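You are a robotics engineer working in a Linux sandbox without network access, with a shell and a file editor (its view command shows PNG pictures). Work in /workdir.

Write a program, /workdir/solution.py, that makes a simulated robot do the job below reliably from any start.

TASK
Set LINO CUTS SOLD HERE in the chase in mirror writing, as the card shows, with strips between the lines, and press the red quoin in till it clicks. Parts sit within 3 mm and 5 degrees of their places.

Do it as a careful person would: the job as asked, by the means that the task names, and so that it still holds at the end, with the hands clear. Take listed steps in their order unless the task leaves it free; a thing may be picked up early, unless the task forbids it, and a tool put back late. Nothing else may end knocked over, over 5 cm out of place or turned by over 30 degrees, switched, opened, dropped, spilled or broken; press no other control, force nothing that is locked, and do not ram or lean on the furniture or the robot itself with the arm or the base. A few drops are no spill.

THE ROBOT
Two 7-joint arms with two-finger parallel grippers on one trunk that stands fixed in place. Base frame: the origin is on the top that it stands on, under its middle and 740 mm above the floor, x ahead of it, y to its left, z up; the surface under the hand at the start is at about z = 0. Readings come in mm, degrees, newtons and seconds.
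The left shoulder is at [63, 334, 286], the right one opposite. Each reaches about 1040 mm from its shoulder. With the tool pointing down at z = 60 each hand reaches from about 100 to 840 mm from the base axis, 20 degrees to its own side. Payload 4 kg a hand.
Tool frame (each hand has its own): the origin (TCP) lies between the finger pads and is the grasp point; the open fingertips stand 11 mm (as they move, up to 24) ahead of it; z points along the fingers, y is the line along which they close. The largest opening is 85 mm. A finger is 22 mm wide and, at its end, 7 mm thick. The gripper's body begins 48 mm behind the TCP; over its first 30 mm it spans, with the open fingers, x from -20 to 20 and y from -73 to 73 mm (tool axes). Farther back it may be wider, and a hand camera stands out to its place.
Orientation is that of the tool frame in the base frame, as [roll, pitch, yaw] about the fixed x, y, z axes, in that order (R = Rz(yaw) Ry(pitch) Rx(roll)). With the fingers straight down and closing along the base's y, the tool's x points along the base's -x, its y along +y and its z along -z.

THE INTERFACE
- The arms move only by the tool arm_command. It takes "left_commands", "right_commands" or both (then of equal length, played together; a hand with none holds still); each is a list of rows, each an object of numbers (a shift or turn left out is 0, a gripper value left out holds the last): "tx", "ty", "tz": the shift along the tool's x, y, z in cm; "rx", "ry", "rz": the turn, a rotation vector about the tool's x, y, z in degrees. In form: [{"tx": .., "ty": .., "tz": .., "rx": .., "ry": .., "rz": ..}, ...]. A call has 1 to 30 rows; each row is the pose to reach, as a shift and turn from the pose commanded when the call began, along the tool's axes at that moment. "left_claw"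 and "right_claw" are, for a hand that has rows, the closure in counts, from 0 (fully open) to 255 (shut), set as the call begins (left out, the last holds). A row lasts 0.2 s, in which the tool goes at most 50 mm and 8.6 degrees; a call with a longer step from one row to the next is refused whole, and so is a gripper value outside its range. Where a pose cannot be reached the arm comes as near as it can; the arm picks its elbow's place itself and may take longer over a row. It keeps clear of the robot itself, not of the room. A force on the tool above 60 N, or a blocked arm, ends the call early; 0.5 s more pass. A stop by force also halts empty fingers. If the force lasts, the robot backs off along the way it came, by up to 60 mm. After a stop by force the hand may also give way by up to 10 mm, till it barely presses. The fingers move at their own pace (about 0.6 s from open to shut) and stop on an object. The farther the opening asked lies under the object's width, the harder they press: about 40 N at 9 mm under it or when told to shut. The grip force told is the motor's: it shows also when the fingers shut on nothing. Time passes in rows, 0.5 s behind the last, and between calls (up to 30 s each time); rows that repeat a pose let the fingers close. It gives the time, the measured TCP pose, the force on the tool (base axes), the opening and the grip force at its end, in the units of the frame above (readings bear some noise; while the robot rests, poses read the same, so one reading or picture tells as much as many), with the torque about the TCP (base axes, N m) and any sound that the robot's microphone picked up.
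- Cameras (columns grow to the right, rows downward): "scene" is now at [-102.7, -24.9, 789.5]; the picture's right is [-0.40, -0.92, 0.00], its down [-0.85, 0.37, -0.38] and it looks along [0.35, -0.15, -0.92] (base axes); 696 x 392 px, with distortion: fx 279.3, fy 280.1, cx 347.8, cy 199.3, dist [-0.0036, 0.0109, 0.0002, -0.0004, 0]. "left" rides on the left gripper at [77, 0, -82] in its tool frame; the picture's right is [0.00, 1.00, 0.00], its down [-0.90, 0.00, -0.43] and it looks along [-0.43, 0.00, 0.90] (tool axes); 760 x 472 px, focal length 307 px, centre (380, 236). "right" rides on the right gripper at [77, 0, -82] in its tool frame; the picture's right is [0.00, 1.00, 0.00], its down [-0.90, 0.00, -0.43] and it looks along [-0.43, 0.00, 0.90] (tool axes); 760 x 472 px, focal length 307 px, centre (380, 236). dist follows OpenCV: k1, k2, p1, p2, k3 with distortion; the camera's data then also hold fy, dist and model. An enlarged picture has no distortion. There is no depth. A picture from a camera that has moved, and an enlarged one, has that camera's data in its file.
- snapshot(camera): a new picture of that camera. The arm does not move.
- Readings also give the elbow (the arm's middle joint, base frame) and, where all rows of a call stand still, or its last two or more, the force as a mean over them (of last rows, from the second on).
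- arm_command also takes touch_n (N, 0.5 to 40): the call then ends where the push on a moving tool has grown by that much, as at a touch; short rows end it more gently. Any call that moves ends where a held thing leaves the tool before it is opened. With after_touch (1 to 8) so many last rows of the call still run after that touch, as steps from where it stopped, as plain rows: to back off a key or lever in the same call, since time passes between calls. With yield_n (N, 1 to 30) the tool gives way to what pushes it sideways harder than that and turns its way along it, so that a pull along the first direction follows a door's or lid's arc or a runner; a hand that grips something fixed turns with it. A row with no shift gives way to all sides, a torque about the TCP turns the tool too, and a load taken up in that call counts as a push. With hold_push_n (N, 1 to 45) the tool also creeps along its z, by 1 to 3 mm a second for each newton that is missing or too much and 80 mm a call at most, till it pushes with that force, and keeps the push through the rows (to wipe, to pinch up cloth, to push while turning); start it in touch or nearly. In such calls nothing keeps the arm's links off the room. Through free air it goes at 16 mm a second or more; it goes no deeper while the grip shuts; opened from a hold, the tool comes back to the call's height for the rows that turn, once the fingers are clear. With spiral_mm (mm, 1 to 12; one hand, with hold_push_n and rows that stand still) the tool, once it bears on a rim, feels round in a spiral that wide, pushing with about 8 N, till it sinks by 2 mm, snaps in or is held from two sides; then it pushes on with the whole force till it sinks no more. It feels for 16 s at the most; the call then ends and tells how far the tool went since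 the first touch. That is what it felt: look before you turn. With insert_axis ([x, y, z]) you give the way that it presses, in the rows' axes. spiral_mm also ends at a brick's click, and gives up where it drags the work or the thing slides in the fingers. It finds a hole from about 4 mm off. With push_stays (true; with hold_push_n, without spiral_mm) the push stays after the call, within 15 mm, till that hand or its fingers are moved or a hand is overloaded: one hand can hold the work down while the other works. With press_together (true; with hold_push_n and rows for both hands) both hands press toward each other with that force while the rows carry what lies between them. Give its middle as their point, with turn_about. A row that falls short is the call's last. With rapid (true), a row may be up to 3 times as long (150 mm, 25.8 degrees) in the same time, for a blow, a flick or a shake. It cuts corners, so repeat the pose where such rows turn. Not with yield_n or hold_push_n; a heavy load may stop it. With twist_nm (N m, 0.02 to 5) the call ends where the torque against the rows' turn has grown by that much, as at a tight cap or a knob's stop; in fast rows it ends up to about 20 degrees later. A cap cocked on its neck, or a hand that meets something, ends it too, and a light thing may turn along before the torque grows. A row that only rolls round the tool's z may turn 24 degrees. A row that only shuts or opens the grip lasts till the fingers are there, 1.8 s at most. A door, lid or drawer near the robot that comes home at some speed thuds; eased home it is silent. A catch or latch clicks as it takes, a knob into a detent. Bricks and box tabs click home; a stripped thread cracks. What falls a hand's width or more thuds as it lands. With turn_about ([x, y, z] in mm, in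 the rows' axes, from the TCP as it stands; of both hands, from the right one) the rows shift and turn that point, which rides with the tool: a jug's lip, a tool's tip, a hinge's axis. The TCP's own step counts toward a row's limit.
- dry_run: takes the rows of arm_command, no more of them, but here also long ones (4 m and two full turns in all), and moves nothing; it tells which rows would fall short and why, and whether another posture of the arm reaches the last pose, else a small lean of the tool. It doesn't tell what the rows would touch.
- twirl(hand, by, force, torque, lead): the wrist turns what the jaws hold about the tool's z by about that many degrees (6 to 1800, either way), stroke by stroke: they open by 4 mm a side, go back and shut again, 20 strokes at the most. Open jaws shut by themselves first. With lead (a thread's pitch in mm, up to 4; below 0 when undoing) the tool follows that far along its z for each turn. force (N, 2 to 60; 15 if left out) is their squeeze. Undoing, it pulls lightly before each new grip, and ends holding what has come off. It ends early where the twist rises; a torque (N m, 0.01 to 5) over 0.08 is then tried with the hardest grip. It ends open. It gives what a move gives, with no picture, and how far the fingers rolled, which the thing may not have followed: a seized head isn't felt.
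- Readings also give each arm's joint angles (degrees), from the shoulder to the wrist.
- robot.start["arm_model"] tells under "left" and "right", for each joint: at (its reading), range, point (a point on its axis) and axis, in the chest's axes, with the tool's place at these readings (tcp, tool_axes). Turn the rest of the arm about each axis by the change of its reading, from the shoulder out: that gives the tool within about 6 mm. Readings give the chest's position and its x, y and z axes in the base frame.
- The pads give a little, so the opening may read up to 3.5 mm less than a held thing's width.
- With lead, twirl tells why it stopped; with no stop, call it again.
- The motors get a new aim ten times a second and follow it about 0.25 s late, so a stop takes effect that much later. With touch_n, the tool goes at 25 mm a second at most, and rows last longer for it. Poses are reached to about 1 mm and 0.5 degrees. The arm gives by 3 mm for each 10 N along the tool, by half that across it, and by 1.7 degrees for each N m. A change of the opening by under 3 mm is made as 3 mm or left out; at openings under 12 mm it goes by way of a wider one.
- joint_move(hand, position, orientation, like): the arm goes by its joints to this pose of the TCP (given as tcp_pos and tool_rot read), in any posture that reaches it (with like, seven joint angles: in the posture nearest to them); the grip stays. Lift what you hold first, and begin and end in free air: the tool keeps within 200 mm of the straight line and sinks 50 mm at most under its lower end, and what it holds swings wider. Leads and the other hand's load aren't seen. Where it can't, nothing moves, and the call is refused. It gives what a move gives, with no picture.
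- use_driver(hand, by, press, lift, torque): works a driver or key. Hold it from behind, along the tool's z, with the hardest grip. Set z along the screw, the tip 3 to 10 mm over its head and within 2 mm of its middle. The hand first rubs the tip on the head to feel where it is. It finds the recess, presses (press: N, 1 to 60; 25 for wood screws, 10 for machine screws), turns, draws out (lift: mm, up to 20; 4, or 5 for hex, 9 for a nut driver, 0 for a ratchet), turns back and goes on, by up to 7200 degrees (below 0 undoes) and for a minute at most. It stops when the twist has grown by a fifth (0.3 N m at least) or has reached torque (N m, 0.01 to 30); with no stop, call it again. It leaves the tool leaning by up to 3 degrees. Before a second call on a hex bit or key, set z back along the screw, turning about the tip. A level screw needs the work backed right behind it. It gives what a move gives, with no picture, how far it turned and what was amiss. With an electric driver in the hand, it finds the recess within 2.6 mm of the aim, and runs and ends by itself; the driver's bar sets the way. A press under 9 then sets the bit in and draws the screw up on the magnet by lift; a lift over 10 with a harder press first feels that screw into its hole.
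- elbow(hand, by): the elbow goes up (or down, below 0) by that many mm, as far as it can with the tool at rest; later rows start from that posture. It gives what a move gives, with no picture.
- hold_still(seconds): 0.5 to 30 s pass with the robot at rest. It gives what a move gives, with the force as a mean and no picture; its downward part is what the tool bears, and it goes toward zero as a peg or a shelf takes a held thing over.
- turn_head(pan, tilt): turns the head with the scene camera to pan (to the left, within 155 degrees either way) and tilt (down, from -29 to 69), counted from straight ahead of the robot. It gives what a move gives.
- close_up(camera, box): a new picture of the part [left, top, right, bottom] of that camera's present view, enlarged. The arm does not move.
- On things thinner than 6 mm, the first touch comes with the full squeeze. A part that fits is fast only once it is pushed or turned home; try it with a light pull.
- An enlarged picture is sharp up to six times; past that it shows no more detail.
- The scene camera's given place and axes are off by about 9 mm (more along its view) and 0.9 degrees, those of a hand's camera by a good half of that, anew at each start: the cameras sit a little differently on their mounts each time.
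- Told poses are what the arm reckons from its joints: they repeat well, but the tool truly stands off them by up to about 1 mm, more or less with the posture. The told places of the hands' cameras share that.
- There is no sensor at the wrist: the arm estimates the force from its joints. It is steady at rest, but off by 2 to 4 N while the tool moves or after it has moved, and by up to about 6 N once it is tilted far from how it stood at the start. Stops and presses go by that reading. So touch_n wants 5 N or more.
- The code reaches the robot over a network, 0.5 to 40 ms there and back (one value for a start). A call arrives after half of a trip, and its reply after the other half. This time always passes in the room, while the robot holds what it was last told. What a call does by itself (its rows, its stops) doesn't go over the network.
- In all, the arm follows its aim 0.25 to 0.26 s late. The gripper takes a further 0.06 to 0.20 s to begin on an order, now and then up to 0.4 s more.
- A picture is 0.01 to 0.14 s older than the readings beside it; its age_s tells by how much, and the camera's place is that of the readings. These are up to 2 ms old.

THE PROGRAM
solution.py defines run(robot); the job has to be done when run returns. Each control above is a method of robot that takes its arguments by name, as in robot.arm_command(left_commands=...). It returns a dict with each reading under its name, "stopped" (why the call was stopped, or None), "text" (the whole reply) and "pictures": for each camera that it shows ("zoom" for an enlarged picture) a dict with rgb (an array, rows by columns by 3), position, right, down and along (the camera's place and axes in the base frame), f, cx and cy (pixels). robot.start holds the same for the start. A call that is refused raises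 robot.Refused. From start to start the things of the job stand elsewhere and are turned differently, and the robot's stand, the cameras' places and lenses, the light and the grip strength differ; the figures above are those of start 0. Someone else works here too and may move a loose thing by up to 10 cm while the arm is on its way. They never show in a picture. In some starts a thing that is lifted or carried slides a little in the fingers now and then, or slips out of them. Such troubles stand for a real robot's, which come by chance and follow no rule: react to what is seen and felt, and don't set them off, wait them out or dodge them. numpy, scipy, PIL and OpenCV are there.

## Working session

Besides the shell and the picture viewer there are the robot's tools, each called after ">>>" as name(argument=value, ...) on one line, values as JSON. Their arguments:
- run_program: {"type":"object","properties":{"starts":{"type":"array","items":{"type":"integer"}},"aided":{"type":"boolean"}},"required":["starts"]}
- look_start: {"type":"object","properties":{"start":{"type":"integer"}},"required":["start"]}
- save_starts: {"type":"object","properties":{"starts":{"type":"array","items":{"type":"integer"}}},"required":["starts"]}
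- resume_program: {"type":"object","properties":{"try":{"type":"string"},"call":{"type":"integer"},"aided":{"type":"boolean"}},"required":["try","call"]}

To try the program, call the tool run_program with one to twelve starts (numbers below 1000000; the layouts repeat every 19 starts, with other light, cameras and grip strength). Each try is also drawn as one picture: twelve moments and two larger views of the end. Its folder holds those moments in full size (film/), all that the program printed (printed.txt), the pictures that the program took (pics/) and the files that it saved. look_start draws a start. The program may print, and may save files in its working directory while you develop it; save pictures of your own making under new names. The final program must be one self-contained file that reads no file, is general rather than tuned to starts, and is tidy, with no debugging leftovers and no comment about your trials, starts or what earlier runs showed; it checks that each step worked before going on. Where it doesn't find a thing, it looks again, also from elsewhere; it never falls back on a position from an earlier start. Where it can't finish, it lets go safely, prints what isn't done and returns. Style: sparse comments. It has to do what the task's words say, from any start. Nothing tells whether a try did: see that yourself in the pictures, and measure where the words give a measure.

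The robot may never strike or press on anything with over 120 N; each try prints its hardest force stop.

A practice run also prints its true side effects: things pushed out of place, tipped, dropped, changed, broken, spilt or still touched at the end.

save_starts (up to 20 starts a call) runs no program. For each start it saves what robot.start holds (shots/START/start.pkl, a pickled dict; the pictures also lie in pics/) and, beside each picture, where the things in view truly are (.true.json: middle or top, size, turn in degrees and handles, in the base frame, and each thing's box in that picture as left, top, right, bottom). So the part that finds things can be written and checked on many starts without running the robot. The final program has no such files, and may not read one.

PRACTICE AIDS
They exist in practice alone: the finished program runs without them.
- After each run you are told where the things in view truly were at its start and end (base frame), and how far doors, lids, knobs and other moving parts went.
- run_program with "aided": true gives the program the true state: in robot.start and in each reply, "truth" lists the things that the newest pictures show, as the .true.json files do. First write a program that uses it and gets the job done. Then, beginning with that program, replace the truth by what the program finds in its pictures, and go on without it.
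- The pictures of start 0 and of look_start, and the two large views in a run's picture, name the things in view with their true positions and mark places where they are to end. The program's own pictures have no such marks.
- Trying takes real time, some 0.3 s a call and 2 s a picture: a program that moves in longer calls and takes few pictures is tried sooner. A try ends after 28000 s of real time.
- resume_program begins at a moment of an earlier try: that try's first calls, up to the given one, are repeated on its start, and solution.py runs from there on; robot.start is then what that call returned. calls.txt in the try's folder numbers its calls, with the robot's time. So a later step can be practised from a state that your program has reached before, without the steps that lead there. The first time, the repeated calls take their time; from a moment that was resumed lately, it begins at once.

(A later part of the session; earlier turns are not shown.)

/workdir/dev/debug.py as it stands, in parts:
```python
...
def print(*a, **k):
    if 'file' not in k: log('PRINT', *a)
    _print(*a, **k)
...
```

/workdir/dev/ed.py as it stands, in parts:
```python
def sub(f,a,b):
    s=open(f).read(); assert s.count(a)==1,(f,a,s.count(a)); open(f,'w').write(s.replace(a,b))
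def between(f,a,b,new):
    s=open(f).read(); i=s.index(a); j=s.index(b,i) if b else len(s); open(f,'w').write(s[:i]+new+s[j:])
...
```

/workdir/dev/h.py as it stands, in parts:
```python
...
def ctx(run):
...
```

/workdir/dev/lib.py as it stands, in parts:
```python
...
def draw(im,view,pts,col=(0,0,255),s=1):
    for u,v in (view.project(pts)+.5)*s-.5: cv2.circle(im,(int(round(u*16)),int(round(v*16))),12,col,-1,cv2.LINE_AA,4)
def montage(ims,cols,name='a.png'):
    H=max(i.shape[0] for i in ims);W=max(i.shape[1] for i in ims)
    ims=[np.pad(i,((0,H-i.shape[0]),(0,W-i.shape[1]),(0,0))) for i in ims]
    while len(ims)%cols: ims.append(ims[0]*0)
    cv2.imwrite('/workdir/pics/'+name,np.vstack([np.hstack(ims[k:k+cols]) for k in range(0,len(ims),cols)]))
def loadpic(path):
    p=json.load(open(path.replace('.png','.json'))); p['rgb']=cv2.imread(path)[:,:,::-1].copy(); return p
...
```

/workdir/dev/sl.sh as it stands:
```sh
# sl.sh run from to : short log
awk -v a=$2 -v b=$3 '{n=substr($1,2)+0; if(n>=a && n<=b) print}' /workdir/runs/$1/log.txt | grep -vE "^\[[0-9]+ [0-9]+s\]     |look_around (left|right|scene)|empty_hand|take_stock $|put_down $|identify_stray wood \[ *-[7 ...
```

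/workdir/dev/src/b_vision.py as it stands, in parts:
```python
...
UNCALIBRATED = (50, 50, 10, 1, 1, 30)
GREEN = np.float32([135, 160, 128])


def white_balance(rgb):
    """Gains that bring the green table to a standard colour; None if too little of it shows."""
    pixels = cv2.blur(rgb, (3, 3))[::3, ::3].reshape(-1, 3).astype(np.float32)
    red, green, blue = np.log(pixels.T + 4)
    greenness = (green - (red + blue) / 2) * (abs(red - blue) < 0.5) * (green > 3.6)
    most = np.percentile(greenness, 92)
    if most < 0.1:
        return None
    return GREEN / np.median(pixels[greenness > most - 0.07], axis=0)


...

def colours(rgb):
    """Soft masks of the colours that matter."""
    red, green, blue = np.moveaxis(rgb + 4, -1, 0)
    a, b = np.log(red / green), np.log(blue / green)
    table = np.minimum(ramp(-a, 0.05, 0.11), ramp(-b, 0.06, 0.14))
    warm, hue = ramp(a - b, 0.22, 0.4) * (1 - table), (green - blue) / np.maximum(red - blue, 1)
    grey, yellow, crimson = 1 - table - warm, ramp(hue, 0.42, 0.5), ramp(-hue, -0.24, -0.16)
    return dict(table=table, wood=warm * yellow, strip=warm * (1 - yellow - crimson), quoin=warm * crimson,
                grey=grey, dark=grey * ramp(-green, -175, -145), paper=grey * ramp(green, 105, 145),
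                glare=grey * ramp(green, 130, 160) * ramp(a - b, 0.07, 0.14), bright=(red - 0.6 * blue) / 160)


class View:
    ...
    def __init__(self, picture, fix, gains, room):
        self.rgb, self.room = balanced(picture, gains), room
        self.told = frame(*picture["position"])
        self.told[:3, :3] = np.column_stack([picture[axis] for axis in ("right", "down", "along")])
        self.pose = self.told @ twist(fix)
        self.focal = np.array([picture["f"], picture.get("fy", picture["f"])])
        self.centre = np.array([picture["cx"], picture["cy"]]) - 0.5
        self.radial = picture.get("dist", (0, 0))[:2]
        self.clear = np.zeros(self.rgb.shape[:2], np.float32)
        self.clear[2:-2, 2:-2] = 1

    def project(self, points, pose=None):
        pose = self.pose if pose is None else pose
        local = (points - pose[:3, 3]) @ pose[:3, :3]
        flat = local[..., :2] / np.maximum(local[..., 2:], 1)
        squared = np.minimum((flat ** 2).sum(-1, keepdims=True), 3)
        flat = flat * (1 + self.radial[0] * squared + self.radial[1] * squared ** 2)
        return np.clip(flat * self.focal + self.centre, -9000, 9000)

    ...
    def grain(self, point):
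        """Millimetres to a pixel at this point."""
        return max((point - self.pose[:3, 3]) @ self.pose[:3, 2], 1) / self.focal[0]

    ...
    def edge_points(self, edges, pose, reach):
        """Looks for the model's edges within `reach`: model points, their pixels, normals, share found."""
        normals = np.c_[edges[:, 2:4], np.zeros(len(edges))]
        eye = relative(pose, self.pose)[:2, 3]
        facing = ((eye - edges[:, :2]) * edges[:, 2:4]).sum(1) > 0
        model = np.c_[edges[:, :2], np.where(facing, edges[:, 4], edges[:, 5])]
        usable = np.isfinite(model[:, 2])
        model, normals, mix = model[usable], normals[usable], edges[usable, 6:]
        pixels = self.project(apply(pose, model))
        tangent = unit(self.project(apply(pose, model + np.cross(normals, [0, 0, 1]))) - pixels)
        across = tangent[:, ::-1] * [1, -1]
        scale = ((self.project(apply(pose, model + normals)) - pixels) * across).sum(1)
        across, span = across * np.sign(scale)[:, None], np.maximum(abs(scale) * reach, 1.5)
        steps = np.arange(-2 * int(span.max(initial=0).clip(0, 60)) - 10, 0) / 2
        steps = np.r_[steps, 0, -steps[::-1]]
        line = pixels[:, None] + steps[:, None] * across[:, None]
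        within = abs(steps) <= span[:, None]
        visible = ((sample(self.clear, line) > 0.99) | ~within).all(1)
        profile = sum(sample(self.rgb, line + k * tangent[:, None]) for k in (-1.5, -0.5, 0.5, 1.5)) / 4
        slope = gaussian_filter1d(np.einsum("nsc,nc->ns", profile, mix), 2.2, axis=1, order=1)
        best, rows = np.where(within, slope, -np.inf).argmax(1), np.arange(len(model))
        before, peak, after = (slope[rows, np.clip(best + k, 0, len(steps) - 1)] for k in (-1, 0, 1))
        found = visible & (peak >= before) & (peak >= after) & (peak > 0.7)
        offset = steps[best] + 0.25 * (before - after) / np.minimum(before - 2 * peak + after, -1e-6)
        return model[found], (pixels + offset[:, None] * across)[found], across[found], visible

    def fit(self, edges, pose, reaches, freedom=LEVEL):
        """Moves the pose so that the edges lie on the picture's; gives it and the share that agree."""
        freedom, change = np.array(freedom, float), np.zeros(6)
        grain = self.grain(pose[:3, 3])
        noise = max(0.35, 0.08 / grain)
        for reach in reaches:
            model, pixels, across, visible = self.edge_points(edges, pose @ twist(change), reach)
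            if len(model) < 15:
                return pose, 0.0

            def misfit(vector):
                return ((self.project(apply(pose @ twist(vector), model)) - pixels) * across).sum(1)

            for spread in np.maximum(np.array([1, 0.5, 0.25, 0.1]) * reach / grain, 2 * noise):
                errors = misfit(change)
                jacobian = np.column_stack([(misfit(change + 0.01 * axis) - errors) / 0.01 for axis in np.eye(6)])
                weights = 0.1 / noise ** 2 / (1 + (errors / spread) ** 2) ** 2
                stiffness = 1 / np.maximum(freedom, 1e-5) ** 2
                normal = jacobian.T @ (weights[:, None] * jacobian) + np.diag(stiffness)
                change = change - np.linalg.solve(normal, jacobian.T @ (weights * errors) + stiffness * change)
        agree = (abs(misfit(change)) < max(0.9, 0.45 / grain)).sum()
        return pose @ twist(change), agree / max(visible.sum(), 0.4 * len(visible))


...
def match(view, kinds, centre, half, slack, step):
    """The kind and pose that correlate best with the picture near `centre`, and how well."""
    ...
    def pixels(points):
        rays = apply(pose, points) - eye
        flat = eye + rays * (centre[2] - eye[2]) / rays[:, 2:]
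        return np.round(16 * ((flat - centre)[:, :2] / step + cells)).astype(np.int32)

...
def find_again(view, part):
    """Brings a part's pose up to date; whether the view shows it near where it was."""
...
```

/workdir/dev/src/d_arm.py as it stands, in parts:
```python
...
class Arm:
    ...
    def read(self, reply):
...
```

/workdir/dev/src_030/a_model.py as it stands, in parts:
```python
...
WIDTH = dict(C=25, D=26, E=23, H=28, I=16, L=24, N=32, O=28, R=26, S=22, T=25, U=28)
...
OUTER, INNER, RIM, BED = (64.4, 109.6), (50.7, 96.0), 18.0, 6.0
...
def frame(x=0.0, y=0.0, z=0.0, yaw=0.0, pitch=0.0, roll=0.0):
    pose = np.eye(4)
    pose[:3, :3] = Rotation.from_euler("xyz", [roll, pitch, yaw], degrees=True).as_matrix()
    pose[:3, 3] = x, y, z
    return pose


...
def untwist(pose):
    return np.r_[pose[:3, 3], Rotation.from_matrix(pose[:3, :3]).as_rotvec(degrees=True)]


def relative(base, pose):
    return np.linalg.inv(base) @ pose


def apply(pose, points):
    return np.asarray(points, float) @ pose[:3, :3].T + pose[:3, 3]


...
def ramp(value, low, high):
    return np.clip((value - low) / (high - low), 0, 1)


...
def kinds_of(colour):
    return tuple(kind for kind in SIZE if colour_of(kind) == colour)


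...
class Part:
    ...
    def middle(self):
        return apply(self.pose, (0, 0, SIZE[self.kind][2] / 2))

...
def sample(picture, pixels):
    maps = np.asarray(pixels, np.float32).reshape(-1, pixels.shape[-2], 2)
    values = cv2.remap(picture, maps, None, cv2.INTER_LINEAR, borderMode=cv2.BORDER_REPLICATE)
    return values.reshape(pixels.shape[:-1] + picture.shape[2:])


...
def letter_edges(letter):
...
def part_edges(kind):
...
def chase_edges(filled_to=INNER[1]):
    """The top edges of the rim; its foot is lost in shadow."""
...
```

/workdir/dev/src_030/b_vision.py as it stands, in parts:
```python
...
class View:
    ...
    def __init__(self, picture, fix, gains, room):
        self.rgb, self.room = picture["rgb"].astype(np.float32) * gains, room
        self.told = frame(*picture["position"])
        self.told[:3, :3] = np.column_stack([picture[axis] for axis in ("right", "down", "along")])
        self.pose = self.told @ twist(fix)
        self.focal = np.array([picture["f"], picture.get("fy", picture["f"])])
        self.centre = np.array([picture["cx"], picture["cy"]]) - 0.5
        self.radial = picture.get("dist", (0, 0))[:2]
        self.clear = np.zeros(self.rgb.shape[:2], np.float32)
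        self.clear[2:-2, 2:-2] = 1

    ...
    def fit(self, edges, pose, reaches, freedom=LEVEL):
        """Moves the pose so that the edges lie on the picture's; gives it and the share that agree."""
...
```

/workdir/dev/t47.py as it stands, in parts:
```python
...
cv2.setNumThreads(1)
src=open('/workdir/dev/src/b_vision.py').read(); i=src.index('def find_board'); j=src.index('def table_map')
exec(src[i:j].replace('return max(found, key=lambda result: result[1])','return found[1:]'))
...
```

```bash
cd /workdir && cat dev/t63.py; echo ------; cat dev/h.py; echo ------; cat dev/t60.py; echo -----; cat dev/ed.py; echo ----; cat dev/lib.py; echo; cat dev/src/debug.py 2>/dev/null | head -80; ls dev
```

```text
exec(open('/workdir/dev/h.py').read())
for run in sys.argv[1:]:
    c=ctx(run); L=c['L']; M=c['M']; room=c['room']; ok=n=0; bad=[]
    P=pickle.load(open(f'/workdir/runs/{run}/poses.pkl','rb'))
    for i,l in enumerate(L):
        if m:=re.match(r'\[(\d+) \d+s\] approach (left|right) (\w+) \[(.*?)\]',l):
            k=min([j for j in M if j>int(m[1]) and P[j][0]=='snapshot' and P[j][1]['camera']==m[2]],default=None)
            x=np.array(m[4].split(),float)
            if k is None or x[2]>1: continue
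            v,t=c['view'](k); part=Part(m[3],frame(*x)); room.loose=[part]
            r=find_again(v,part); n+=1; ok+=r
            if not r: bad.append((k,m[3]))
    print(run,ok,n,bad)
    for l in L:
        if m:=re.match(r'\[(\d+) \d+s\] PRINT Trying again: the chase is not',l):
            k=max(j for j in M if j<=int(m[1])); v,t=c['view'](k); edges=chase_edges(-94)
            rough,_=v.fit(edges,c['chase'],(6,3)); ch,share=v.fit(edges,rough,(2,1.2),(5,5,.3,.3,.3,3)); ends,_,_,vis=v.edge_points(edges[edges[:,3]!=0],ch,1.2)
            print('  chase',k,round(share,2),len(ends),vis.sum(),untwist(relative(c['chase'],ch)))
------
exec(open('/workdir/dev/lib.py').read())
import re
def ctx(run):
    L=open(f'/workdir/runs/{run}/log.txt').read().splitlines(); M=picmap(run); fix={}; side=None
    for l in L:
        if m:=re.search(r'calibrate_hand (left|right)',l): side=m[1]
        if m:=re.search(r'calibrate_hand -> \[(.*?)\] \[(.*?)\]',l): fix[side]=np.array(m[1].split(),float); c=np.array(m[2].split(),float); chase=frame(*c)
        if m:=re.search(r'get_bearings -> scene \[(.*?)\] boards (.*) wall \[(.*?)\]',l): fix['scene']=np.array(m[1].split(),float); B={k:frame(*v) for k,v in eval(m[2],dict(array=np.array)).items()}; wall=frame(*np.array(m[3].split(),float))
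    moves=[]; RM=room_of(B); RM.chase=chase; RM.wall=wall
    for l in L:
        if m:=re.match(r"\[(\d+) \d+s\]     ([lr]) \d+ (?:\{.*?\})? \[(.*?)\] \[(.*?)\] F .* gap ([\d.]+)",l):
            moves.append((int(m[1]),dict(l='left',r='right')[m[2]],frame(*eval(m[3]),*eval(m[4])[::-1]),float(m[5])))
    def view(call):
        f=M[call]; p=loadpic(f); cam=f.split('_')[-1][:-4]; wide=max(k for k in M if k<=call and 'zoom' not in M[k]); 
        P=pickle.load(open(f'/workdir/runs/{run}/poses.pkl','rb')); cam=P[call][1]['camera']
        wide=max(k for k in M if k<=call and M[k].endswith(cam+'.png')); g=white_balance(loadpic(M[wide])['rgb'])
        if cam=='scene': return View(p,fix[cam],g,RM),None
        _,_,tool,gap=[m for m in moves if m[0]<call and m[1]==cam][-1]
        v=View(dict(p,position=apply(tool,CAMERA)),fix[cam],np.ones(3,np.float32) if g is None else g,RM); v.hide_fingers(tool,gap); return v,tool
    return dict(room=RM,view=view,L=L,M=M,chase=chase,B=B,wall=wall,fix=fix,moves=moves)
------
exec(open('/workdir/dev/mock.py').read().split("if __name__")[0])
def setup(s,chase=None):
    B,W,O,parts=world(s); rob=Fake(start(s)); rob.start=dict(rob.start,**rob.reply()); job=Job(rob); room=job.room; room.boards,room.wall,room.outline=B,W,O
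    room.chase=[x for k,x in truth(s) if k=='chase'][0]@frame(y=-16.3)
    for a in job.arms: a.get_clear(); a.at_rest=a.bulk()
    for a in job.arms: a.park(); a.calibrated=room.off_wall(SHOULDER[a.side])>250
    if 'card' not in B: B['card']=frame(*{2:(842,190),9:(847,191),12:(806,182),17:(838,195)}[s])
    room.doubt=14.; room.done=job.slots[:-1]
    return job,room
if __name__=='__main__':
    job,room=setup(8); print(room.chase[:3,3],yaw_of(room.chase))
    part=Part('quoin',frame(147,-119,11,-80)@frame(roll=90)); print(part.middle(),part.pose[:3,2]); room.loose=[part]
    grips=turning_grips(part)
    for arm in job.arms:
        for g in grips:
            tools=np.array(g.tools(part.pose)); gaps=clearances(arm.side,tools,hand_shape(g.opening),arm.obstacles(part)).min(0)
            bad=[(int(i),round(float(gaps[i]))) for i in np.flatnonzero(gaps<0)]
            if gaps.min()>-25: print(arm.side,g.width,g.opening,state_of(tools[0]).round(),bad)
-----
def sub(f,a,b):
    s=open(f).read(); assert s.count(a)==1,(f,a,s.count(a)); open(f,'w').write(s.replace(a,b))
def between(f,a,b,new):
    s=open(f).read(); i=s.index(a); j=s.index(b,i) if b else len(s); open(f,'w').write(s[:i]+new+s[j:])
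M='dev/src/a_model.py'; V='dev/src/b_vision.py'; R='dev/src/c_room.py'; A='dev/src/d_arm.py'; P='dev/src/e_plan.py'; J='dev/src/f_job.py'; D='dev/debug.py'
----
import glob,pickle,json,time,sys
for _f in sorted(glob.glob('/workdir/dev/src/*.py')): exec(compile(open(_f).read(),_f,'exec'))
View.__init__.__defaults__=(Room(),)
def room_of(B):
    r=Room(); r.boards=B; return r
np.set_printoptions(suppress=True,precision=2,linewidth=200)
def truth(s):
    th={}
    for c in ['scene','left','right']:
        for x in json.load(open(f'/workdir/shots/{s}/pics/000_{c}.true.json'))['things']: th[(x['name'],tuple(x['centre']))]=x
    return [(x['name'].split()[1].upper() if 'letter' in x['name'] else x['name'].split()[1],frame(*x['centre'][:2],0,x['yaw'])) for x in th.values()]
def start(s): return pickle.load(open(f'/workdir/shots/{s}/start.pkl','rb'))
def draw(im,view,pts,col=(0,0,255),s=1):
    for u,v in (view.project(pts)+.5)*s-.5: cv2.circle(im,(int(round(u*16)),int(round(v*16))),12,col,-1,cv2.LINE_AA,4)
def montage(ims,cols,name='a.png'):
    H=max(i.shape[0] for i in ims);W=max(i.shape[1] for i in ims)
    ims=[np.pad(i,((0,H-i.shape[0]),(0,W-i.shape[1]),(0,0))) for i in ims]
    while len(ims)%cols: ims.append(ims[0]*0)
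    cv2.imwrite('/workdir/pics/'+name,np.vstack([np.hstack(ims[k:k+cols]) for k in range(0,len(ims),cols)]))
def loadpic(path):
    p=json.load(open(path.replace('.png','.json'))); p['rgb']=cv2.imread(path)[:,:,::-1].copy(); return p
def picmap(run):
    calls=[int(l.split()[0]) for l in open(f'/workdir/runs/{run}/calls.txt') if l.split()[-1] in('snapshot','close_up')]
    files=sorted([f for f in glob.glob(f'/workdir/runs/{run}/pics/*.png') if not f.split('/')[-1].startswith('000')],key=lambda f:int(f.split('/')[-1].split('_')[0]))
    return dict(zip(calls,files))

base.py
build.py
carry.py
col.py
debug.py
drops.py
ed.py
ends.py
fit0.py
fit1.py
fit2.py
gl.py
h.py
lib.py
m.py
mean.pkl
mock.py
mockall.sh
oldworld
oldworld2
p.py
quoins.pkl
sl.sh
src
src_015
src_016
src_018
src_019
src_020
src_021
src_022pre
src_027
src_028
src_029
src_030
stats.py
t1.py
t10.py
t11.py
t12.py
t13.py
t14.py
t15.py
t16.py
t2.py
t20.py
t21.py
t22.py
t23.py
t24.py
t25.py
t26.py
t27.py
t28.py
t29.py
t3.py
t30.py
t31.py
t32.py
t33.py
t4.py
t40.py
t41.py
t42.py
t43.py
t44.py
t45.py
t46.py
t47.py
t48.py
t5.py
t50.py
t51.py
t52.py
t53.py
t54.py
t55.py
t56.py
t57.py
t58.py
t59.py
t6.py
t60.py
t61.py
t62.py
t63.py
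t7.py
t8.py
t9.py
v1_debug.py
world0.pkl
world1.pkl
world10.pkl
world11.pkl
world12.pkl
world13.pkl
world14.pkl
world15.pkl
world16.pkl
world17.pkl
world18.pkl
world2.pkl
world3.pkl
world4.pkl
world5.pkl
world6.pkl
world7.pkl
world8.pkl
world9.pkl
```

```bash
cd /workdir && cat > dev/t64.py <<'E'
exec(open('/workdir/dev/h.py').read())
run=sys.argv[1]
c=ctx(run); L=c['L']; M=c['M']; room=c['room']; print(c['fix'])
P=pickle.load(open(f'/workdir/runs/{run}/poses.pkl','rb')); ims=[]; n=0
for i,l in enumerate(L):
    if m:=re.match(r'\[(\d+) \d+s\] approach (left|right) (\w+) \[(.*?)\]',l):
        k=min([j for j in M if j>int(m[1]) and P[j][0]=='snapshot' and P[j][1]['camera']==m[2]],default=None)
        x=np.array(m[4].split(),float)
        if k is None or x[2]>1: continue
        v,t=c['view'](k); part=Part(m[3],frame(*x)); room.loose=[part]
        r=find_again(v,Part(m[3],frame(*x)))
        if r or m[3] not in WIDTH: continue
        n+=1
        if n%6!=1: continue
        kind,pose,score=match(v,kinds_of('wood'),np.r_[part.middle()[:2],21.5],21,13.5,1.5)
        p2,share=v.fit(part_edges(m[3]),part.pose,(2.5,1.5,1))
        _,s1=v.fit(letter_edges(m[3]),part.pose,(2.5,1.5,1))
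        print(k,m[2],m[3],'match',kind,round(float(score),2),untwist(relative(part.pose,pose)),'share',round(share,2),round(s1,2))
        u=v.project(part.middle()).astype(int); raw=loadpic(M[k])['rgb']
        for im in (raw,v.rgb.clip(0,255).astype(np.uint8)):
            crop=np.pad(im,((60,60),(60,60),(0,0)))[u[1]:u[1]+120,u[0]:u[0]+120]
            ims.append(cv2.resize(crop[:,:,::-1],None,fx=2,fy=2,interpolation=cv2.INTER_NEAREST))
montage(ims[:24],6)
E
python3 dev/t64.py 030_start145
```

```text
{'right': array([-0.21, -5.81,  1.89, -0.28, -0.14,  0.08]), 'scene': array([ 0.47, -3.33,  0.54,  0.92,  0.34,  0.08])}
56 right L match L 0.67 [2.47 2.27 0.   0.   0.   1.1 ] share 0.41 0.52
187 right N match N 0.85 [ 1.49 -1.51  0.    0.    0.   -0.3 ] share 0.42 0.45
280 right C match C 0.8 [-1.5  -0.05  0.    0.    0.   -3.  ] share 0.46 0.55
364 right C match C 0.87 [ 1.3  -0.75  0.    0.    0.   -0.  ] share 0.54 0.61
452 right C match C 0.74 [ 2.04 -0.57  0.    0.    0.    4.4 ] share 0.46 0.54
547 right U match S 0.43 [4.7  2.68 0.   0.   0.   6.  ] share 0.29 0.43
621 right U match I 0.43 [ 7.59  0.97  0.    0.    0.   -9.  ] share 0.37 0.55
729 right S match S 0.66 [-1.05  3.19  0.    0.    0.   -0.2 ] share 0.38 0.55
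921 right L match L 0.65 [ 0.75 -1.3   0.    0.    0.   -0.  ] share 0.47 0.51
985 right L match L 0.66 [ 0. -0.  0.  0.  0. -0.] share 0.5 0.49
1034 right L match L 0.82 [-2.04  0.58  0.    0.    0.   -0.9 ] share 0.43 0.53
1074 right L match L 0.84 [-2.04  0.57  0.    0.    0.   -0.5 ] share 0.37 0.53
1197 right H match H 0.57 [-0.55  2.05  0.    0.    0.   -0.  ] share 0.4 0.45
```

View /workdir/pics/a.png

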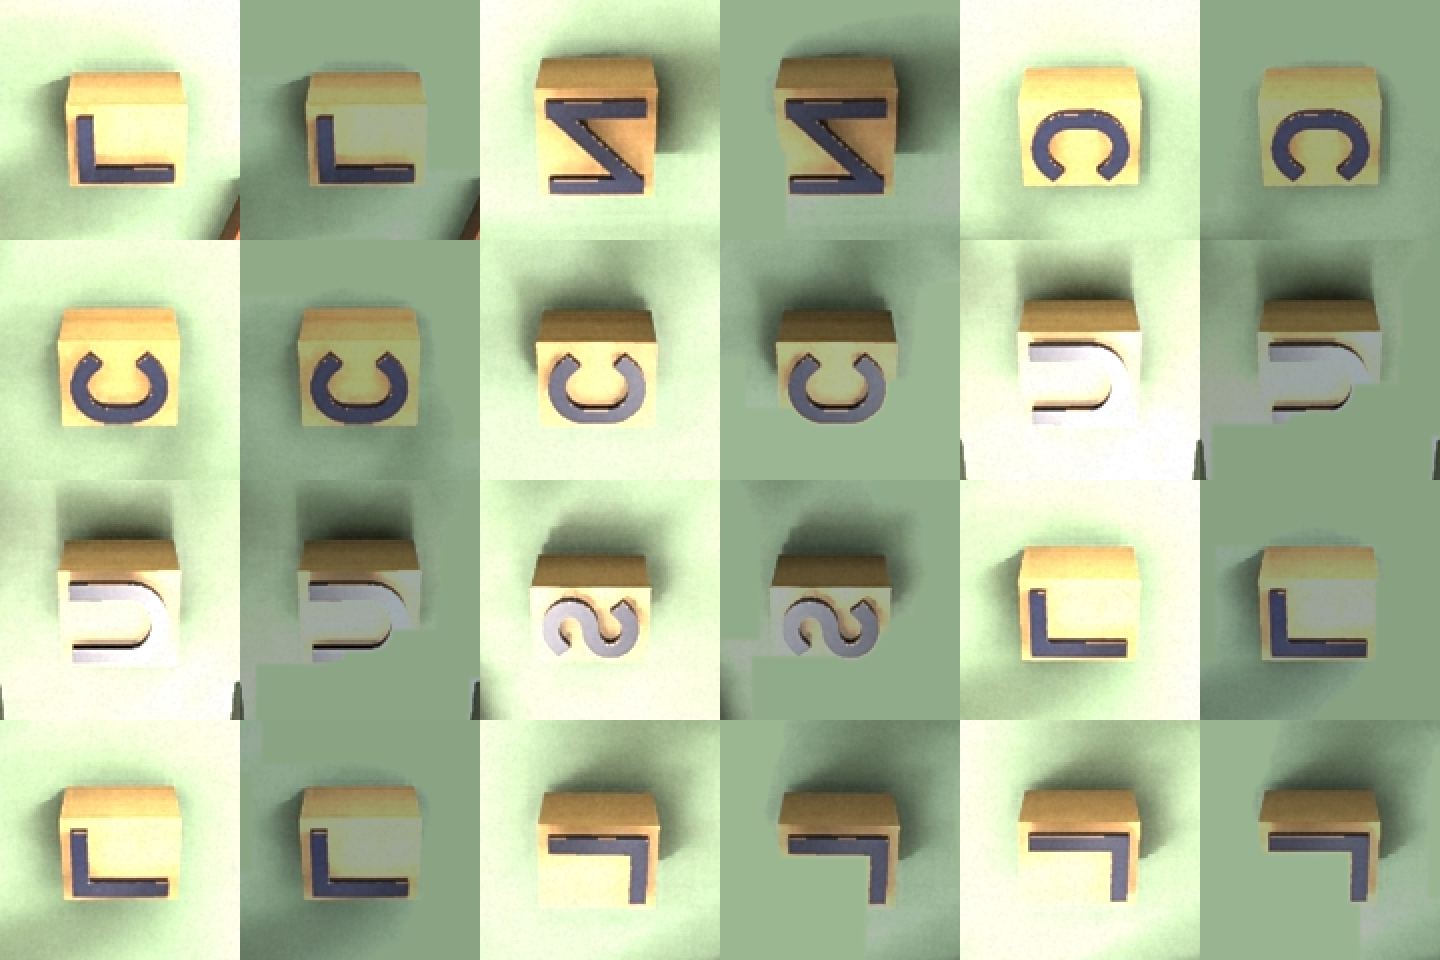

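```bash
cd /workdir && cat > dev/t65.py <<'E'
exec(open('/workdir/dev/h.py').read())
run=sys.argv[1]
def balanced(picture,gains): return picture["rgb"].astype(np.float32) * gains
c=ctx(run); L=c['L']; M=c['M']; room=c['room']; ims=[]
want={int(a) for a in sys.argv[2:]}
P=pickle.load(open(f'/workdir/runs/{run}/poses.pkl','rb'))
for i,l in enumerate(L):
    if m:=re.match(r'\[(\d+) \d+s\] approach (left|right) (\w+) \[(.*?)\]',l):
        k=min([j for j in M if j>int(m[1]) and P[j][0]=='snapshot' and P[j][1]['camera']==m[2]],default=None)
        if k not in want: continue
        x=np.array(m[4].split(),float)
        v,t=c['view'](k); part=Part(m[3],frame(*x))
        kind,pose,score=match(v,(m[3],),np.r_[part.middle()[:2],21.5],21,13.5,1.5)
        E=part_edges(m[3]); p2,share=v.fit(E,pose,(2.5,1.5,1))
        model,pix,across,vis=v.edge_points(E,p2,1)
        err=((v.project(apply(p2,model))-pix)*across).sum(1)
        print(k,m[3],'share',round(share,2),'found',len(model),'of',vis.sum(),'grain',v.grain(p2[:3,3]).round(2),'err pct',np.percentile(err,[10,30,50,70,90]), white_balance(loadpic(M[k])['rgb']))
        s=6; im=cv2.resize(loadpic(M[k])['rgb'][:,:,::-1],None,fx=s,fy=s,interpolation=cv2.INTER_NEAREST)
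        eye=relative(p2,v.pose)[:2,3]; facing=((eye-E[:,:2])*E[:,2:4]).sum(1)>0
        draw(im,v,apply(p2,np.c_[E[:,:2],np.where(facing,E[:,4],E[:,5])]),(0,0,255),s)
        for u,w in (pix+.5)*s-.5: cv2.circle(im,(int(u),int(w)),2,(255,0,0),-1)
        u=(v.project(part.middle())*s).astype(int); ims.append(np.pad(im,((240,240),(240,240),(0,0)))[u[1]:u[1]+480,u[0]:u[0]+480])
montage(ims,3)
E
python3 dev/t65.py 030_start145 56 187 280 452 729 1034
```

```text
56 L share 0.52 found 141 of 179 grain 0.58 err pct [-1.31 -0.39  0.19  0.34  1.  ] [0.66 0.69 0.72]
187 N share 0.46 found 215 of 250 grain 0.58 err pct [-1.13 -0.15  0.3   0.88  1.41] [0.69 0.71 0.74]
280 C share 0.4 found 135 of 188 grain 0.58 err pct [-1.51 -0.03  0.29  0.84  1.42] [0.65 0.67 0.7 ]
452 C share 0.48 found 142 of 188 grain 0.58 err pct [-1.21 -0.26  0.09  0.46  1.11] [0.7  0.73 0.75]
729 S share 0.48 found 168 of 188 grain 0.58 err pct [-0.88 -0.32  0.45  1.14  1.48] [0.66 0.69 0.71]
1034 L share 0.55 found 146 of 179 grain 0.57 err pct [-0.93 -0.6  -0.16  0.13  1.38] [0.7  0.73 0.76]
```

View /workdir/pics/a.png

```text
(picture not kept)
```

```bash
cd /workdir && cat > /tmp/e.py <<'E'
exec(open('dev/ed.py').read())
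between(V,'def balanced(','def colours(','')
sub(V,'GREEN = np.float32([135, 160, 128])\n','')
sub(V,'return GREEN / np.median(','return np.float32([135, 160, 128]) / np.median(')
sub(V,'''        self.rgb, self.room = balanced(picture, gains), room
''','''        self.rgb, self.room = picture["rgb"].astype(np.float32) * gains, room
        # In an overexposed picture the bright parts bleed, so its edges are less true.
        self.bleed = np.interp(gains[1], (0.75, 0.95), (1.8, 1))
''')
sub(V,'np.maximum(abs(scale) * reach, 1.5)','np.maximum(abs(scale) * reach, 1.5 * self.bleed)')
sub(V,'noise = max(0.35, 0.08 / grain)','noise = self.bleed * max(0.35, 0.08 / grain)')
sub(V,'< max(0.9, 0.45 / grain)).sum()','< self.bleed * max(0.9, 0.45 / grain)).sum()')
E
python3 /tmp/e.py && diff dev/src_030/b_vision.py dev/src/b_vision.py; python3 dev/t63.py 030_start145
cat > dev/t66.py <<'E'
exec(open('/workdir/dev/lib.py').read())
for d in sorted(glob.glob('/workdir/runs/02[789]_*')+glob.glob('/workdir/runs/030_*')):
    out=[]
    for cam in ('left','right','scene'):
        fs=sorted(glob.glob(f'{d}/pics/*_{cam}.png')); fs=fs[::max(1,len(fs)//5)]
        g=[white_balance(cv2.imread(f)[:,:,::-1].copy()) for f in fs]; g=[x[1] for x in g if x is not None]
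        out.append(f'{cam} {min(g):.2f}/{np.median(g):.2f}' if g else cam+' -')
    print(d.split('/')[-1],*out)
E
python3 dev/t66.py
```

```text
18c18
<     return (np.array([135, 160, 128]) / np.median(pixels[greenness > most - 0.07], axis=0)).astype(np.float32)
---
>     return np.float32([135, 160, 128]) / np.median(pixels[greenness > most - 0.07], axis=0)
37a38,39
>         # In an overexposed picture the bright parts bleed, so its edges are less true.
>         self.bleed = np.interp(gains[1], (0.75, 0.95), (1.8, 1))
113c115
<         across, span = across * np.sign(scale)[:, None], np.maximum(abs(scale) * reach, 1.5)
---
>         across, span = across * np.sign(scale)[:, None], np.maximum(abs(scale) * reach, 1.5 * self.bleed)
131c133
<         noise = max(0.35, 0.08 / grain)
---
>         noise = self.bleed * max(0.35, 0.08 / grain)
147c149
<         agree = (abs(misfit(change)) < max(0.9, 0.45 / grain)).sum()
---
>         agree = (abs(misfit(change)) < self.bleed * max(0.9, 0.45 / grain)).sum()
030_start145 83 107 [(248, 'C'), (260, 'C'), (275, 'C'), (285, 'C'), (317, 'C'), (329, 'C'), (370, 'C'), (430, 'C'), (503, 'U'), (519, 'U'), (526, 'U'), (547, 'U'), (563, 'U'), (569, 'U'), (591, 'U'), (621, 'U'), (788, 'S'), (945, 'L'), (991, 'L'), (1024, 'L'), (1046, 'L'), (1062, 'L'), (1176, 'H'), (1197, 'H')]
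  chase 1428 0.82 20 49 [-0.04  0.31 -0.37  0.1  -0.04  0.04]
  chase 1435 0.82 28 64 [ 0.28  0.64 -0.22  0.07 -0.02  0.04]
027_start0 left 0.94/1.01 right 1.05/1.18 scene 1.24/1.26
027_start1 left 0.82/0.86 right 0.91/0.97 scene 1.01/1.03
027_start10 left 0.97/1.13 right 0.95/1.00 scene 1.11/1.12
027_start11 left 0.80/0.84 right 0.80/0.83 scene 0.99/1.02
027_start12 left 0.98/0.98 right 0.80/0.87 scene 0.96/0.98
027_start17 left 0.86/0.88 right 0.67/0.72 scene 0.98/1.00
027_start18 left 0.86/0.96 right 0.94/1.12 scene 1.18/1.19
027_start20 left 0.96/1.00 right 1.03/1.09 scene 1.13/1.14
027_start4 left 0.86/0.89 right 0.87/0.92 scene 1.00/1.03
027_start6 left 0.82/0.99 right 0.85/0.90 scene 0.93/0.95
027_start7 left 0.94/1.06 right 1.01/1.07 scene 1.13/1.16
027_start9 left 1.06/1.06 right 0.94/0.98 scene 1.04/1.05
028_start100 left 0.86/0.94 right 0.70/0.73 scene 1.01/1.02
028_start101 left 0.96/1.10 right 0.93/1.00 scene 1.19/1.32
028_start102 left 0.94/1.02 right 0.81/0.83 scene 1.13/1.13
028_start103 left 1.10/1.17 right 0.99/1.04 scene 1.15/1.16
028_start104 left 0.99/1.08 right 0.88/0.93 scene 0.97/0.98
028_start105 left 0.95/1.01 right 0.76/0.84 scene 1.10/1.13
028_start106 left 0.89/0.99 right 0.96/1.11 scene 1.07/1.10
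028_start107 left 1.09/1.09 right 0.86/0.89 scene 0.97/0.98
028_start108 left 0.82/0.87 right 0.78/0.87 scene 1.07/1.09
028_start109 left 0.90/1.03 right 0.91/1.00 scene 1.13/1.13
028_start110 left 0.80/0.96 right 0.87/0.98 scene 1.08/1.09
028_start96 left 0.98/1.03 right 0.90/0.96 scene 1.07/1.11
029_start104 left 0.99/0.99 right 0.85/0.89 scene 0.96/0.98
029_start107 left 1.09/1.09 right 0.90/0.94 scene 0.97/0.98
029_start111 left 0.85/0.99 right 0.80/1.05 scene 1.02/1.04
029_start112 left 0.90/0.90 right 0.84/0.94 scene 0.95/0.98
029_start113 left 0.84/0.90 right 0.76/0.85 scene 0.95/0.97
029_start114 left 0.78/0.87 right 0.92/0.98 scene 1.02/1.06
029_start115 left 0.96/1.02 right 0.91/1.02 scene 1.21/1.23
029_start116 left 1.12/1.13 right 0.77/0.94 scene 1.08/1.12
029_start117 left 0.81/1.04 right 0.81/0.85 scene 1.03/1.04
029_start118 left 0.92/1.06 right 0.80/0.88 scene 1.11/1.12
029_start123 left 1.36/1.36 right 0.88/0.98 scene 1.19/1.21
029_start126 left 0.72/0.72 right 0.82/0.91 scene 1.02/1.03
030_start129 left 0.81/0.86 right 0.86/0.99 scene 1.01/1.03
030_start132 left 0.79/0.84 right 0.97/1.01 scene 0.96/0.96
030_start136 left 1.07/1.39 right 0.82/0.90 scene 1.13/1.15
030_start138 left 0.82/0.99 right 0.92/1.04 scene 1.30/1.31
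030_start141 left 0.89/1.13 right 1.07/1.25 scene 1.19/1.19
030_start142 left 0.80/0.80 right 0.76/0.77 scene 1.07/1.10
030_start143 left 0.93/1.01 right 0.95/1.11 scene 1.21/1.24
030_start145 left 0.99/0.99 right 0.65/0.69 scene 1.27/1.28
030_start148 left 0.88/1.03 right 1.03/1.07 scene 1.11/1.14
030_start150 left 1.12/1.12 right 0.81/0.86 scene 0.98/1.01
030_start151 left 0.92/1.01 right 0.89/1.00 scene 0.98/1.01
030_start155 left 0.95/1.06 right 0.90/1.02 scene 0.98/1.00
```

```bash
cd /workdir && sed -i "s/fix\[cam\],np.ones(3,np.float32) if g is None/fix.get(cam,np.zeros(6)),np.ones(3,np.float32) if g is None/" dev/h.py && cat > dev/t67.py <<'E'
exec(open('/workdir/dev/h.py').read())
src=open('/workdir/dev/src/b_vision.py').read()
def variant(bleed,k):
    s=src.replace('np.interp(gains[1], (0.75, 0.95), (1.8, 1))',f'np.interp(gains[1], (0.72, 0.84), ({bleed}, 1)); self.burnt=np.float32(ramp(picture["rgb"].astype(np.float32),238,252).sum(2))')
    s=s.replace("        return model[found], (pixels + offset","        offset = offset + %f*np.diff(sample(self.burnt, (pixels + offset[:, None] * across)[:,None]+np.array([-2.5,2.5])[:,None]*across[:,None]),axis=1)[:,0]\n        return model[found], (pixels + offset"%k)
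    exec(s,globals())
for run in sys.argv[1:]:
    c=ctx(run); L=c['L']; M=c['M']; room=c['room']
    P=pickle.load(open(f'/workdir/runs/{run}/poses.pkl','rb')); cases=[]
    for i,l in enumerate(L):
        if m:=re.match(r'\[(\d+) \d+s\] approach (left|right) (\w+) \[(.*?)\]',l):
            k=min([j for j in M if j>int(m[1]) and P[j][0]=='snapshot' and P[j][1]['camera']==m[2]],default=None)
            x=np.array(m[4].split(),float)
            if k is None or x[2]>1 or m[3] not in WIDTH: continue
            cases.append((k,m[3],x))
    cases=cases[::max(1,len(cases)//30)]
    starts={}
    for bleed,kk in ((1,0),(1.8,0),(1,.3),(1,.5),(1.4,.3),(1.4,.5),(1.8,.3)):
        variant(bleed,kk); sh=[]
        for k,kind,x in cases:
            v,t=c['view'](k)
            if k not in starts: starts[k]=match(v,(kind,),np.r_[x[:2],21.5],21,13.5,1.5)[1]
            sh.append(v.fit(part_edges(kind),starts[k],(2.5,1.5,1))[1])
        print(run,bleed,kk,len(sh),np.percentile(sh,[0,10,25,50,75]),(np.array(sh)>=.55).sum(),flush=True)
E
(python3 dev/t67.py 030_start145 030_start142 028_start100 > /tmp/o1 &  python3 dev/t67.py 027_start17 030_start132 030_start155 > /tmp/o2; wait); cat /tmp/o1 /tmp/o2
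```

```text
030_start145 1 0 34 [0.33 0.37 0.42 0.47 0.58] 10
030_start145 1.8 0 34 [0.46 0.54 0.62 0.77 0.85] 30
030_start145 1 0.3 34 [0.37 0.45 0.54 0.63 0.72] 23
030_start145 1 0.5 34 [0.37 0.48 0.61 0.68 0.81] 29
030_start145 1.4 0.3 34 [0.48 0.56 0.66 0.78 0.86] 31
030_start145 1.4 0.5 34 [0.47 0.63 0.71 0.83 0.89] 31
030_start145 1.8 0.3 34 [0.52 0.64 0.77 0.88 0.93] 33
030_start142 1 0 24 [0.55 0.69 0.77 0.84 0.9 ] 24
030_start142 1.8 0 24 [0.75 0.76 0.79 0.9  0.94] 24
030_start142 1 0.3 24 [0.63 0.72 0.77 0.85 0.9 ] 24
030_start142 1 0.5 24 [0.64 0.71 0.77 0.85 0.9 ] 24
030_start142 1.4 0.3 24 [0.7  0.75 0.79 0.86 0.93] 24
030_start142 1.4 0.5 24 [0.69 0.75 0.79 0.87 0.91] 24
030_start142 1.8 0.3 24 [0.7  0.76 0.8  0.9  0.95] 24
028_start100 1 0 30 [0.38 0.57 0.63 0.75 0.83] 28
028_start100 1.8 0 30 [0.48 0.68 0.78 0.82 0.88] 29
028_start100 1 0.3 30 [0.54 0.63 0.73 0.79 0.86] 29
028_start100 1 0.5 30 [0.65 0.68 0.74 0.81 0.87] 30
028_start100 1.4 0.3 30 [0.62 0.68 0.78 0.81 0.88] 30
028_start100 1.4 0.5 30 [0.66 0.73 0.8  0.84 0.89] 30
028_start100 1.8 0.3 30 [0.65 0.74 0.81 0.87 0.91] 30
027_start17 1 0 24 [0.59 0.71 0.8  0.85 0.9 ] 24
027_start17 1.8 0 24 [0.77 0.86 0.93 0.99 1.  ] 24
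027_start17 1 0.3 24 [0.68 0.73 0.82 0.87 0.93] 24
027_start17 1 0.5 24 [0.71 0.76 0.81 0.87 0.92] 24
027_start17 1.4 0.3 24 [0.77 0.83 0.89 0.97 0.98] 24
027_start17 1.4 0.5 24 [0.77 0.84 0.91 0.96 0.99] 24
027_start17 1.8 0.3 24 [0.77 0.9  0.95 1.   1.  ] 24
030_start132 1 0 23 [0.62 0.71 0.78 0.87 0.9 ] 23
030_start132 1.8 0 23 [0.7  0.74 0.79 0.93 0.96] 23
030_start132 1 0.3 23 [0.63 0.71 0.79 0.88 0.9 ] 23
030_start132 1 0.5 23 [0.65 0.71 0.78 0.86 0.9 ] 23
030_start132 1.4 0.3 23 [0.69 0.71 0.8  0.91 0.94] 23
030_start132 1.4 0.5 23 [0.69 0.74 0.79 0.92 0.94] 23
030_start132 1.8 0.3 23 [0.7  0.74 0.8  0.93 0.96] 23
030_start155 1 0 23 [0.64 0.71 0.81 0.89 0.94] 23
030_start155 1.8 0 23 [0.64 0.71 0.81 0.89 0.95] 23
030_start155 1 0.3 23 [0.64 0.71 0.82 0.89 0.95] 23
030_start155 1 0.5 23 [0.64 0.72 0.82 0.9  0.95] 23
030_start155 1.4 0.3 23 [0.64 0.71 0.82 0.89 0.95] 23
030_start155 1.4 0.5 23 [0.64 0.72 0.82 0.9  0.95] 23
030_start155 1.8 0.3 23 [0.64 0.71 0.82 0.89 0.95] 23
```

```bash
cd /workdir && cat > /tmp/e.py <<'E'
exec(open('dev/ed.py').read())
sub(V,'''        # In an overexposed picture the bright parts bleed, so its edges are less true.
        self.bleed = np.interp(gains[1], (0.75, 0.95), (1.8, 1))
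''','''        # What is overexposed bleeds over its edges, which shifts them and makes them less true.
        self.burnt = np.float32(ramp(np.float32(picture["rgb"]), 238, 252).sum(2))
        self.bleed = np.interp(gains[1], (0.72, 0.84), (1.5, 1))
''')
sub(V,'''        return model[found], (pixels + offset[:, None] * across)[found], across[found], visible
''','''        pixels = pixels + offset[:, None] * across
        pixels += 0.45 * across * np.diff(sample(self.burnt, pixels[:, None] + [[-2.5], [2.5]] * across[:, None]))
        return model[found], pixels[found], across[found], visible
''')
E
python3 /tmp/e.py; python3 dev/t63.py 030_start145
cat > dev/t68.py <<'E'
exec(open('/workdir/dev/h.py').read())
c=ctx('030_start145'); ims=[]
for k in (1428,1435):
    v,t=c['view'](k); edges=chase_edges(-94)
    rough,_=v.fit(edges,c['chase'],(6,3)); ch,share=v.fit(edges,rough,(2,1.2),(5,5,.3,.3,.3,3)); E=edges[edges[:,3]!=0]
    model,pix,_,vis=v.edge_points(E,ch,1.2)
    im=loadpic(c['M'][k])['rgb'][:,:,::-1].copy()
    draw(im,v,apply(ch,np.c_[E[:,:2],np.full(len(E),RIM)]))
    for u,w in pix: cv2.circle(im,(int(u),int(w)),2,(255,0,0),-1)
    ims.append(im)
montage(ims,2)
E
python3 dev/t68.py; bash dev/sl.sh 030_start145 1400 1450 170 | grep -v '^\[[0-9]* [0-9]*s\]     ' | head -40
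```

```text
030_start145 90 107 [(248, 'C'), (260, 'C'), (275, 'C'), (285, 'C'), (317, 'C'), (329, 'C'), (503, 'U'), (526, 'U'), (547, 'U'), (569, 'U'), (591, 'U'), (621, 'U'), (788, 'S'), (945, 'L'), (991, 'L'), (1024, 'L'), (1176, 'H')]
  chase 1428 0.81 20 49 [-0.01  0.22 -0.05  0.07 -0.03 -0.04]
  chase 1435 0.81 28 64 [ 0.28  0.55  0.06 -0.04  0.03 -0.01]
1400 put_down -> [350. 0. 0. -30.] slant 0
1400 approach right quoin [350. 0. 0. -30.] tool [350. 0. 48. 150. 0. 0.] open 36
1404 approach -> True [350.1 0. 0. -29.8] slant 0.0
1407 place quoin
1408 HELD first quoin [-0.19 0.07 0. -0. 0. -0.05] [0.42]
1412 HELD later quoin [ 0.13 -0.12 0.2 -0.05 0.06 -0.03] [1.0, 0.98, 0.91, 0.83, 0.2, 0.0, 0.0, 0.0]
1423 SET quoin [-0. 0. 0.] 0 
1425 SET L [-0.64 0.92 0.8 ] 0.5 
1425 SET I [ 0.2 -1.03 1.39] 0.49 NO
1425 SET N [-0.34 -0.98 0.52] 0.74 
1425 SET O [-0.72 0.04 -0.63] 0.7 
1425 SET C [-0.67 -0.55 1.33] 0.56 
1425 SET U [-0.37 0.28 -0.85] 0.66 
1425 SET T [ 0.09 -0.64 0.34] 0.5 NO
1425 SET S [-0.64 -0.16 2.17] 0.79 
1425 SET S [ 0.08 -0.33 4.24] 0.75 
1425 SET O [-0.36 -0.43 -0.02] 0.79 
1425 SET L [-0.53 -2.73 0.82] 0.54 NO
1425 SET D [ 0.31 -0.51 -0.4 ] 0.59 
1425 SET H [-0.05 -1.47 -1. ] 0.51 
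1425 SET E [-0.25 -1.04 -0.16] 0.87 
1425 SET R [-0.65 -1.12 1.79] 0.6 
1425 SET E [-1.51 -1.33 0.2 ] 0.51 
1425 SET quoin [ 0. -0. 0.] 0 
1428 PRINT Trying again: the chase is not where it was.
1432 look_around -> 0 unclear []
1435 PRINT Trying again: the chase is not where it was.
1439 look_around -> 0 unclear []
1442 SET quoin [ 0. 0. -0.] 0 
1443 look_around -> 0 unclear []
1443 take_stock -> done 20
1445 SET L [-0.72 -2.85 -0.12] 0.5 NO
1445 SET I [-0.91 -2.83 -0.39] 0.49 NO
1445 SET N [-0.39 -1.91 3.44] 0.57 
1445 SET O [-0.57 0.05 -0.48] 0.84 
1445 SET C [-0.75 -0.71 1.38] 0.54 
1445 SET U [ 0.02 0.47 -2.38] 0.51 
1445 SET T [ 0.13 -0.69 0.66] 0.5 NO
1445 SET S [-1.2 -0.12 1.46] 0.76 
1445 SET S [-0.36 -0.53 4.25] 0.58 
```

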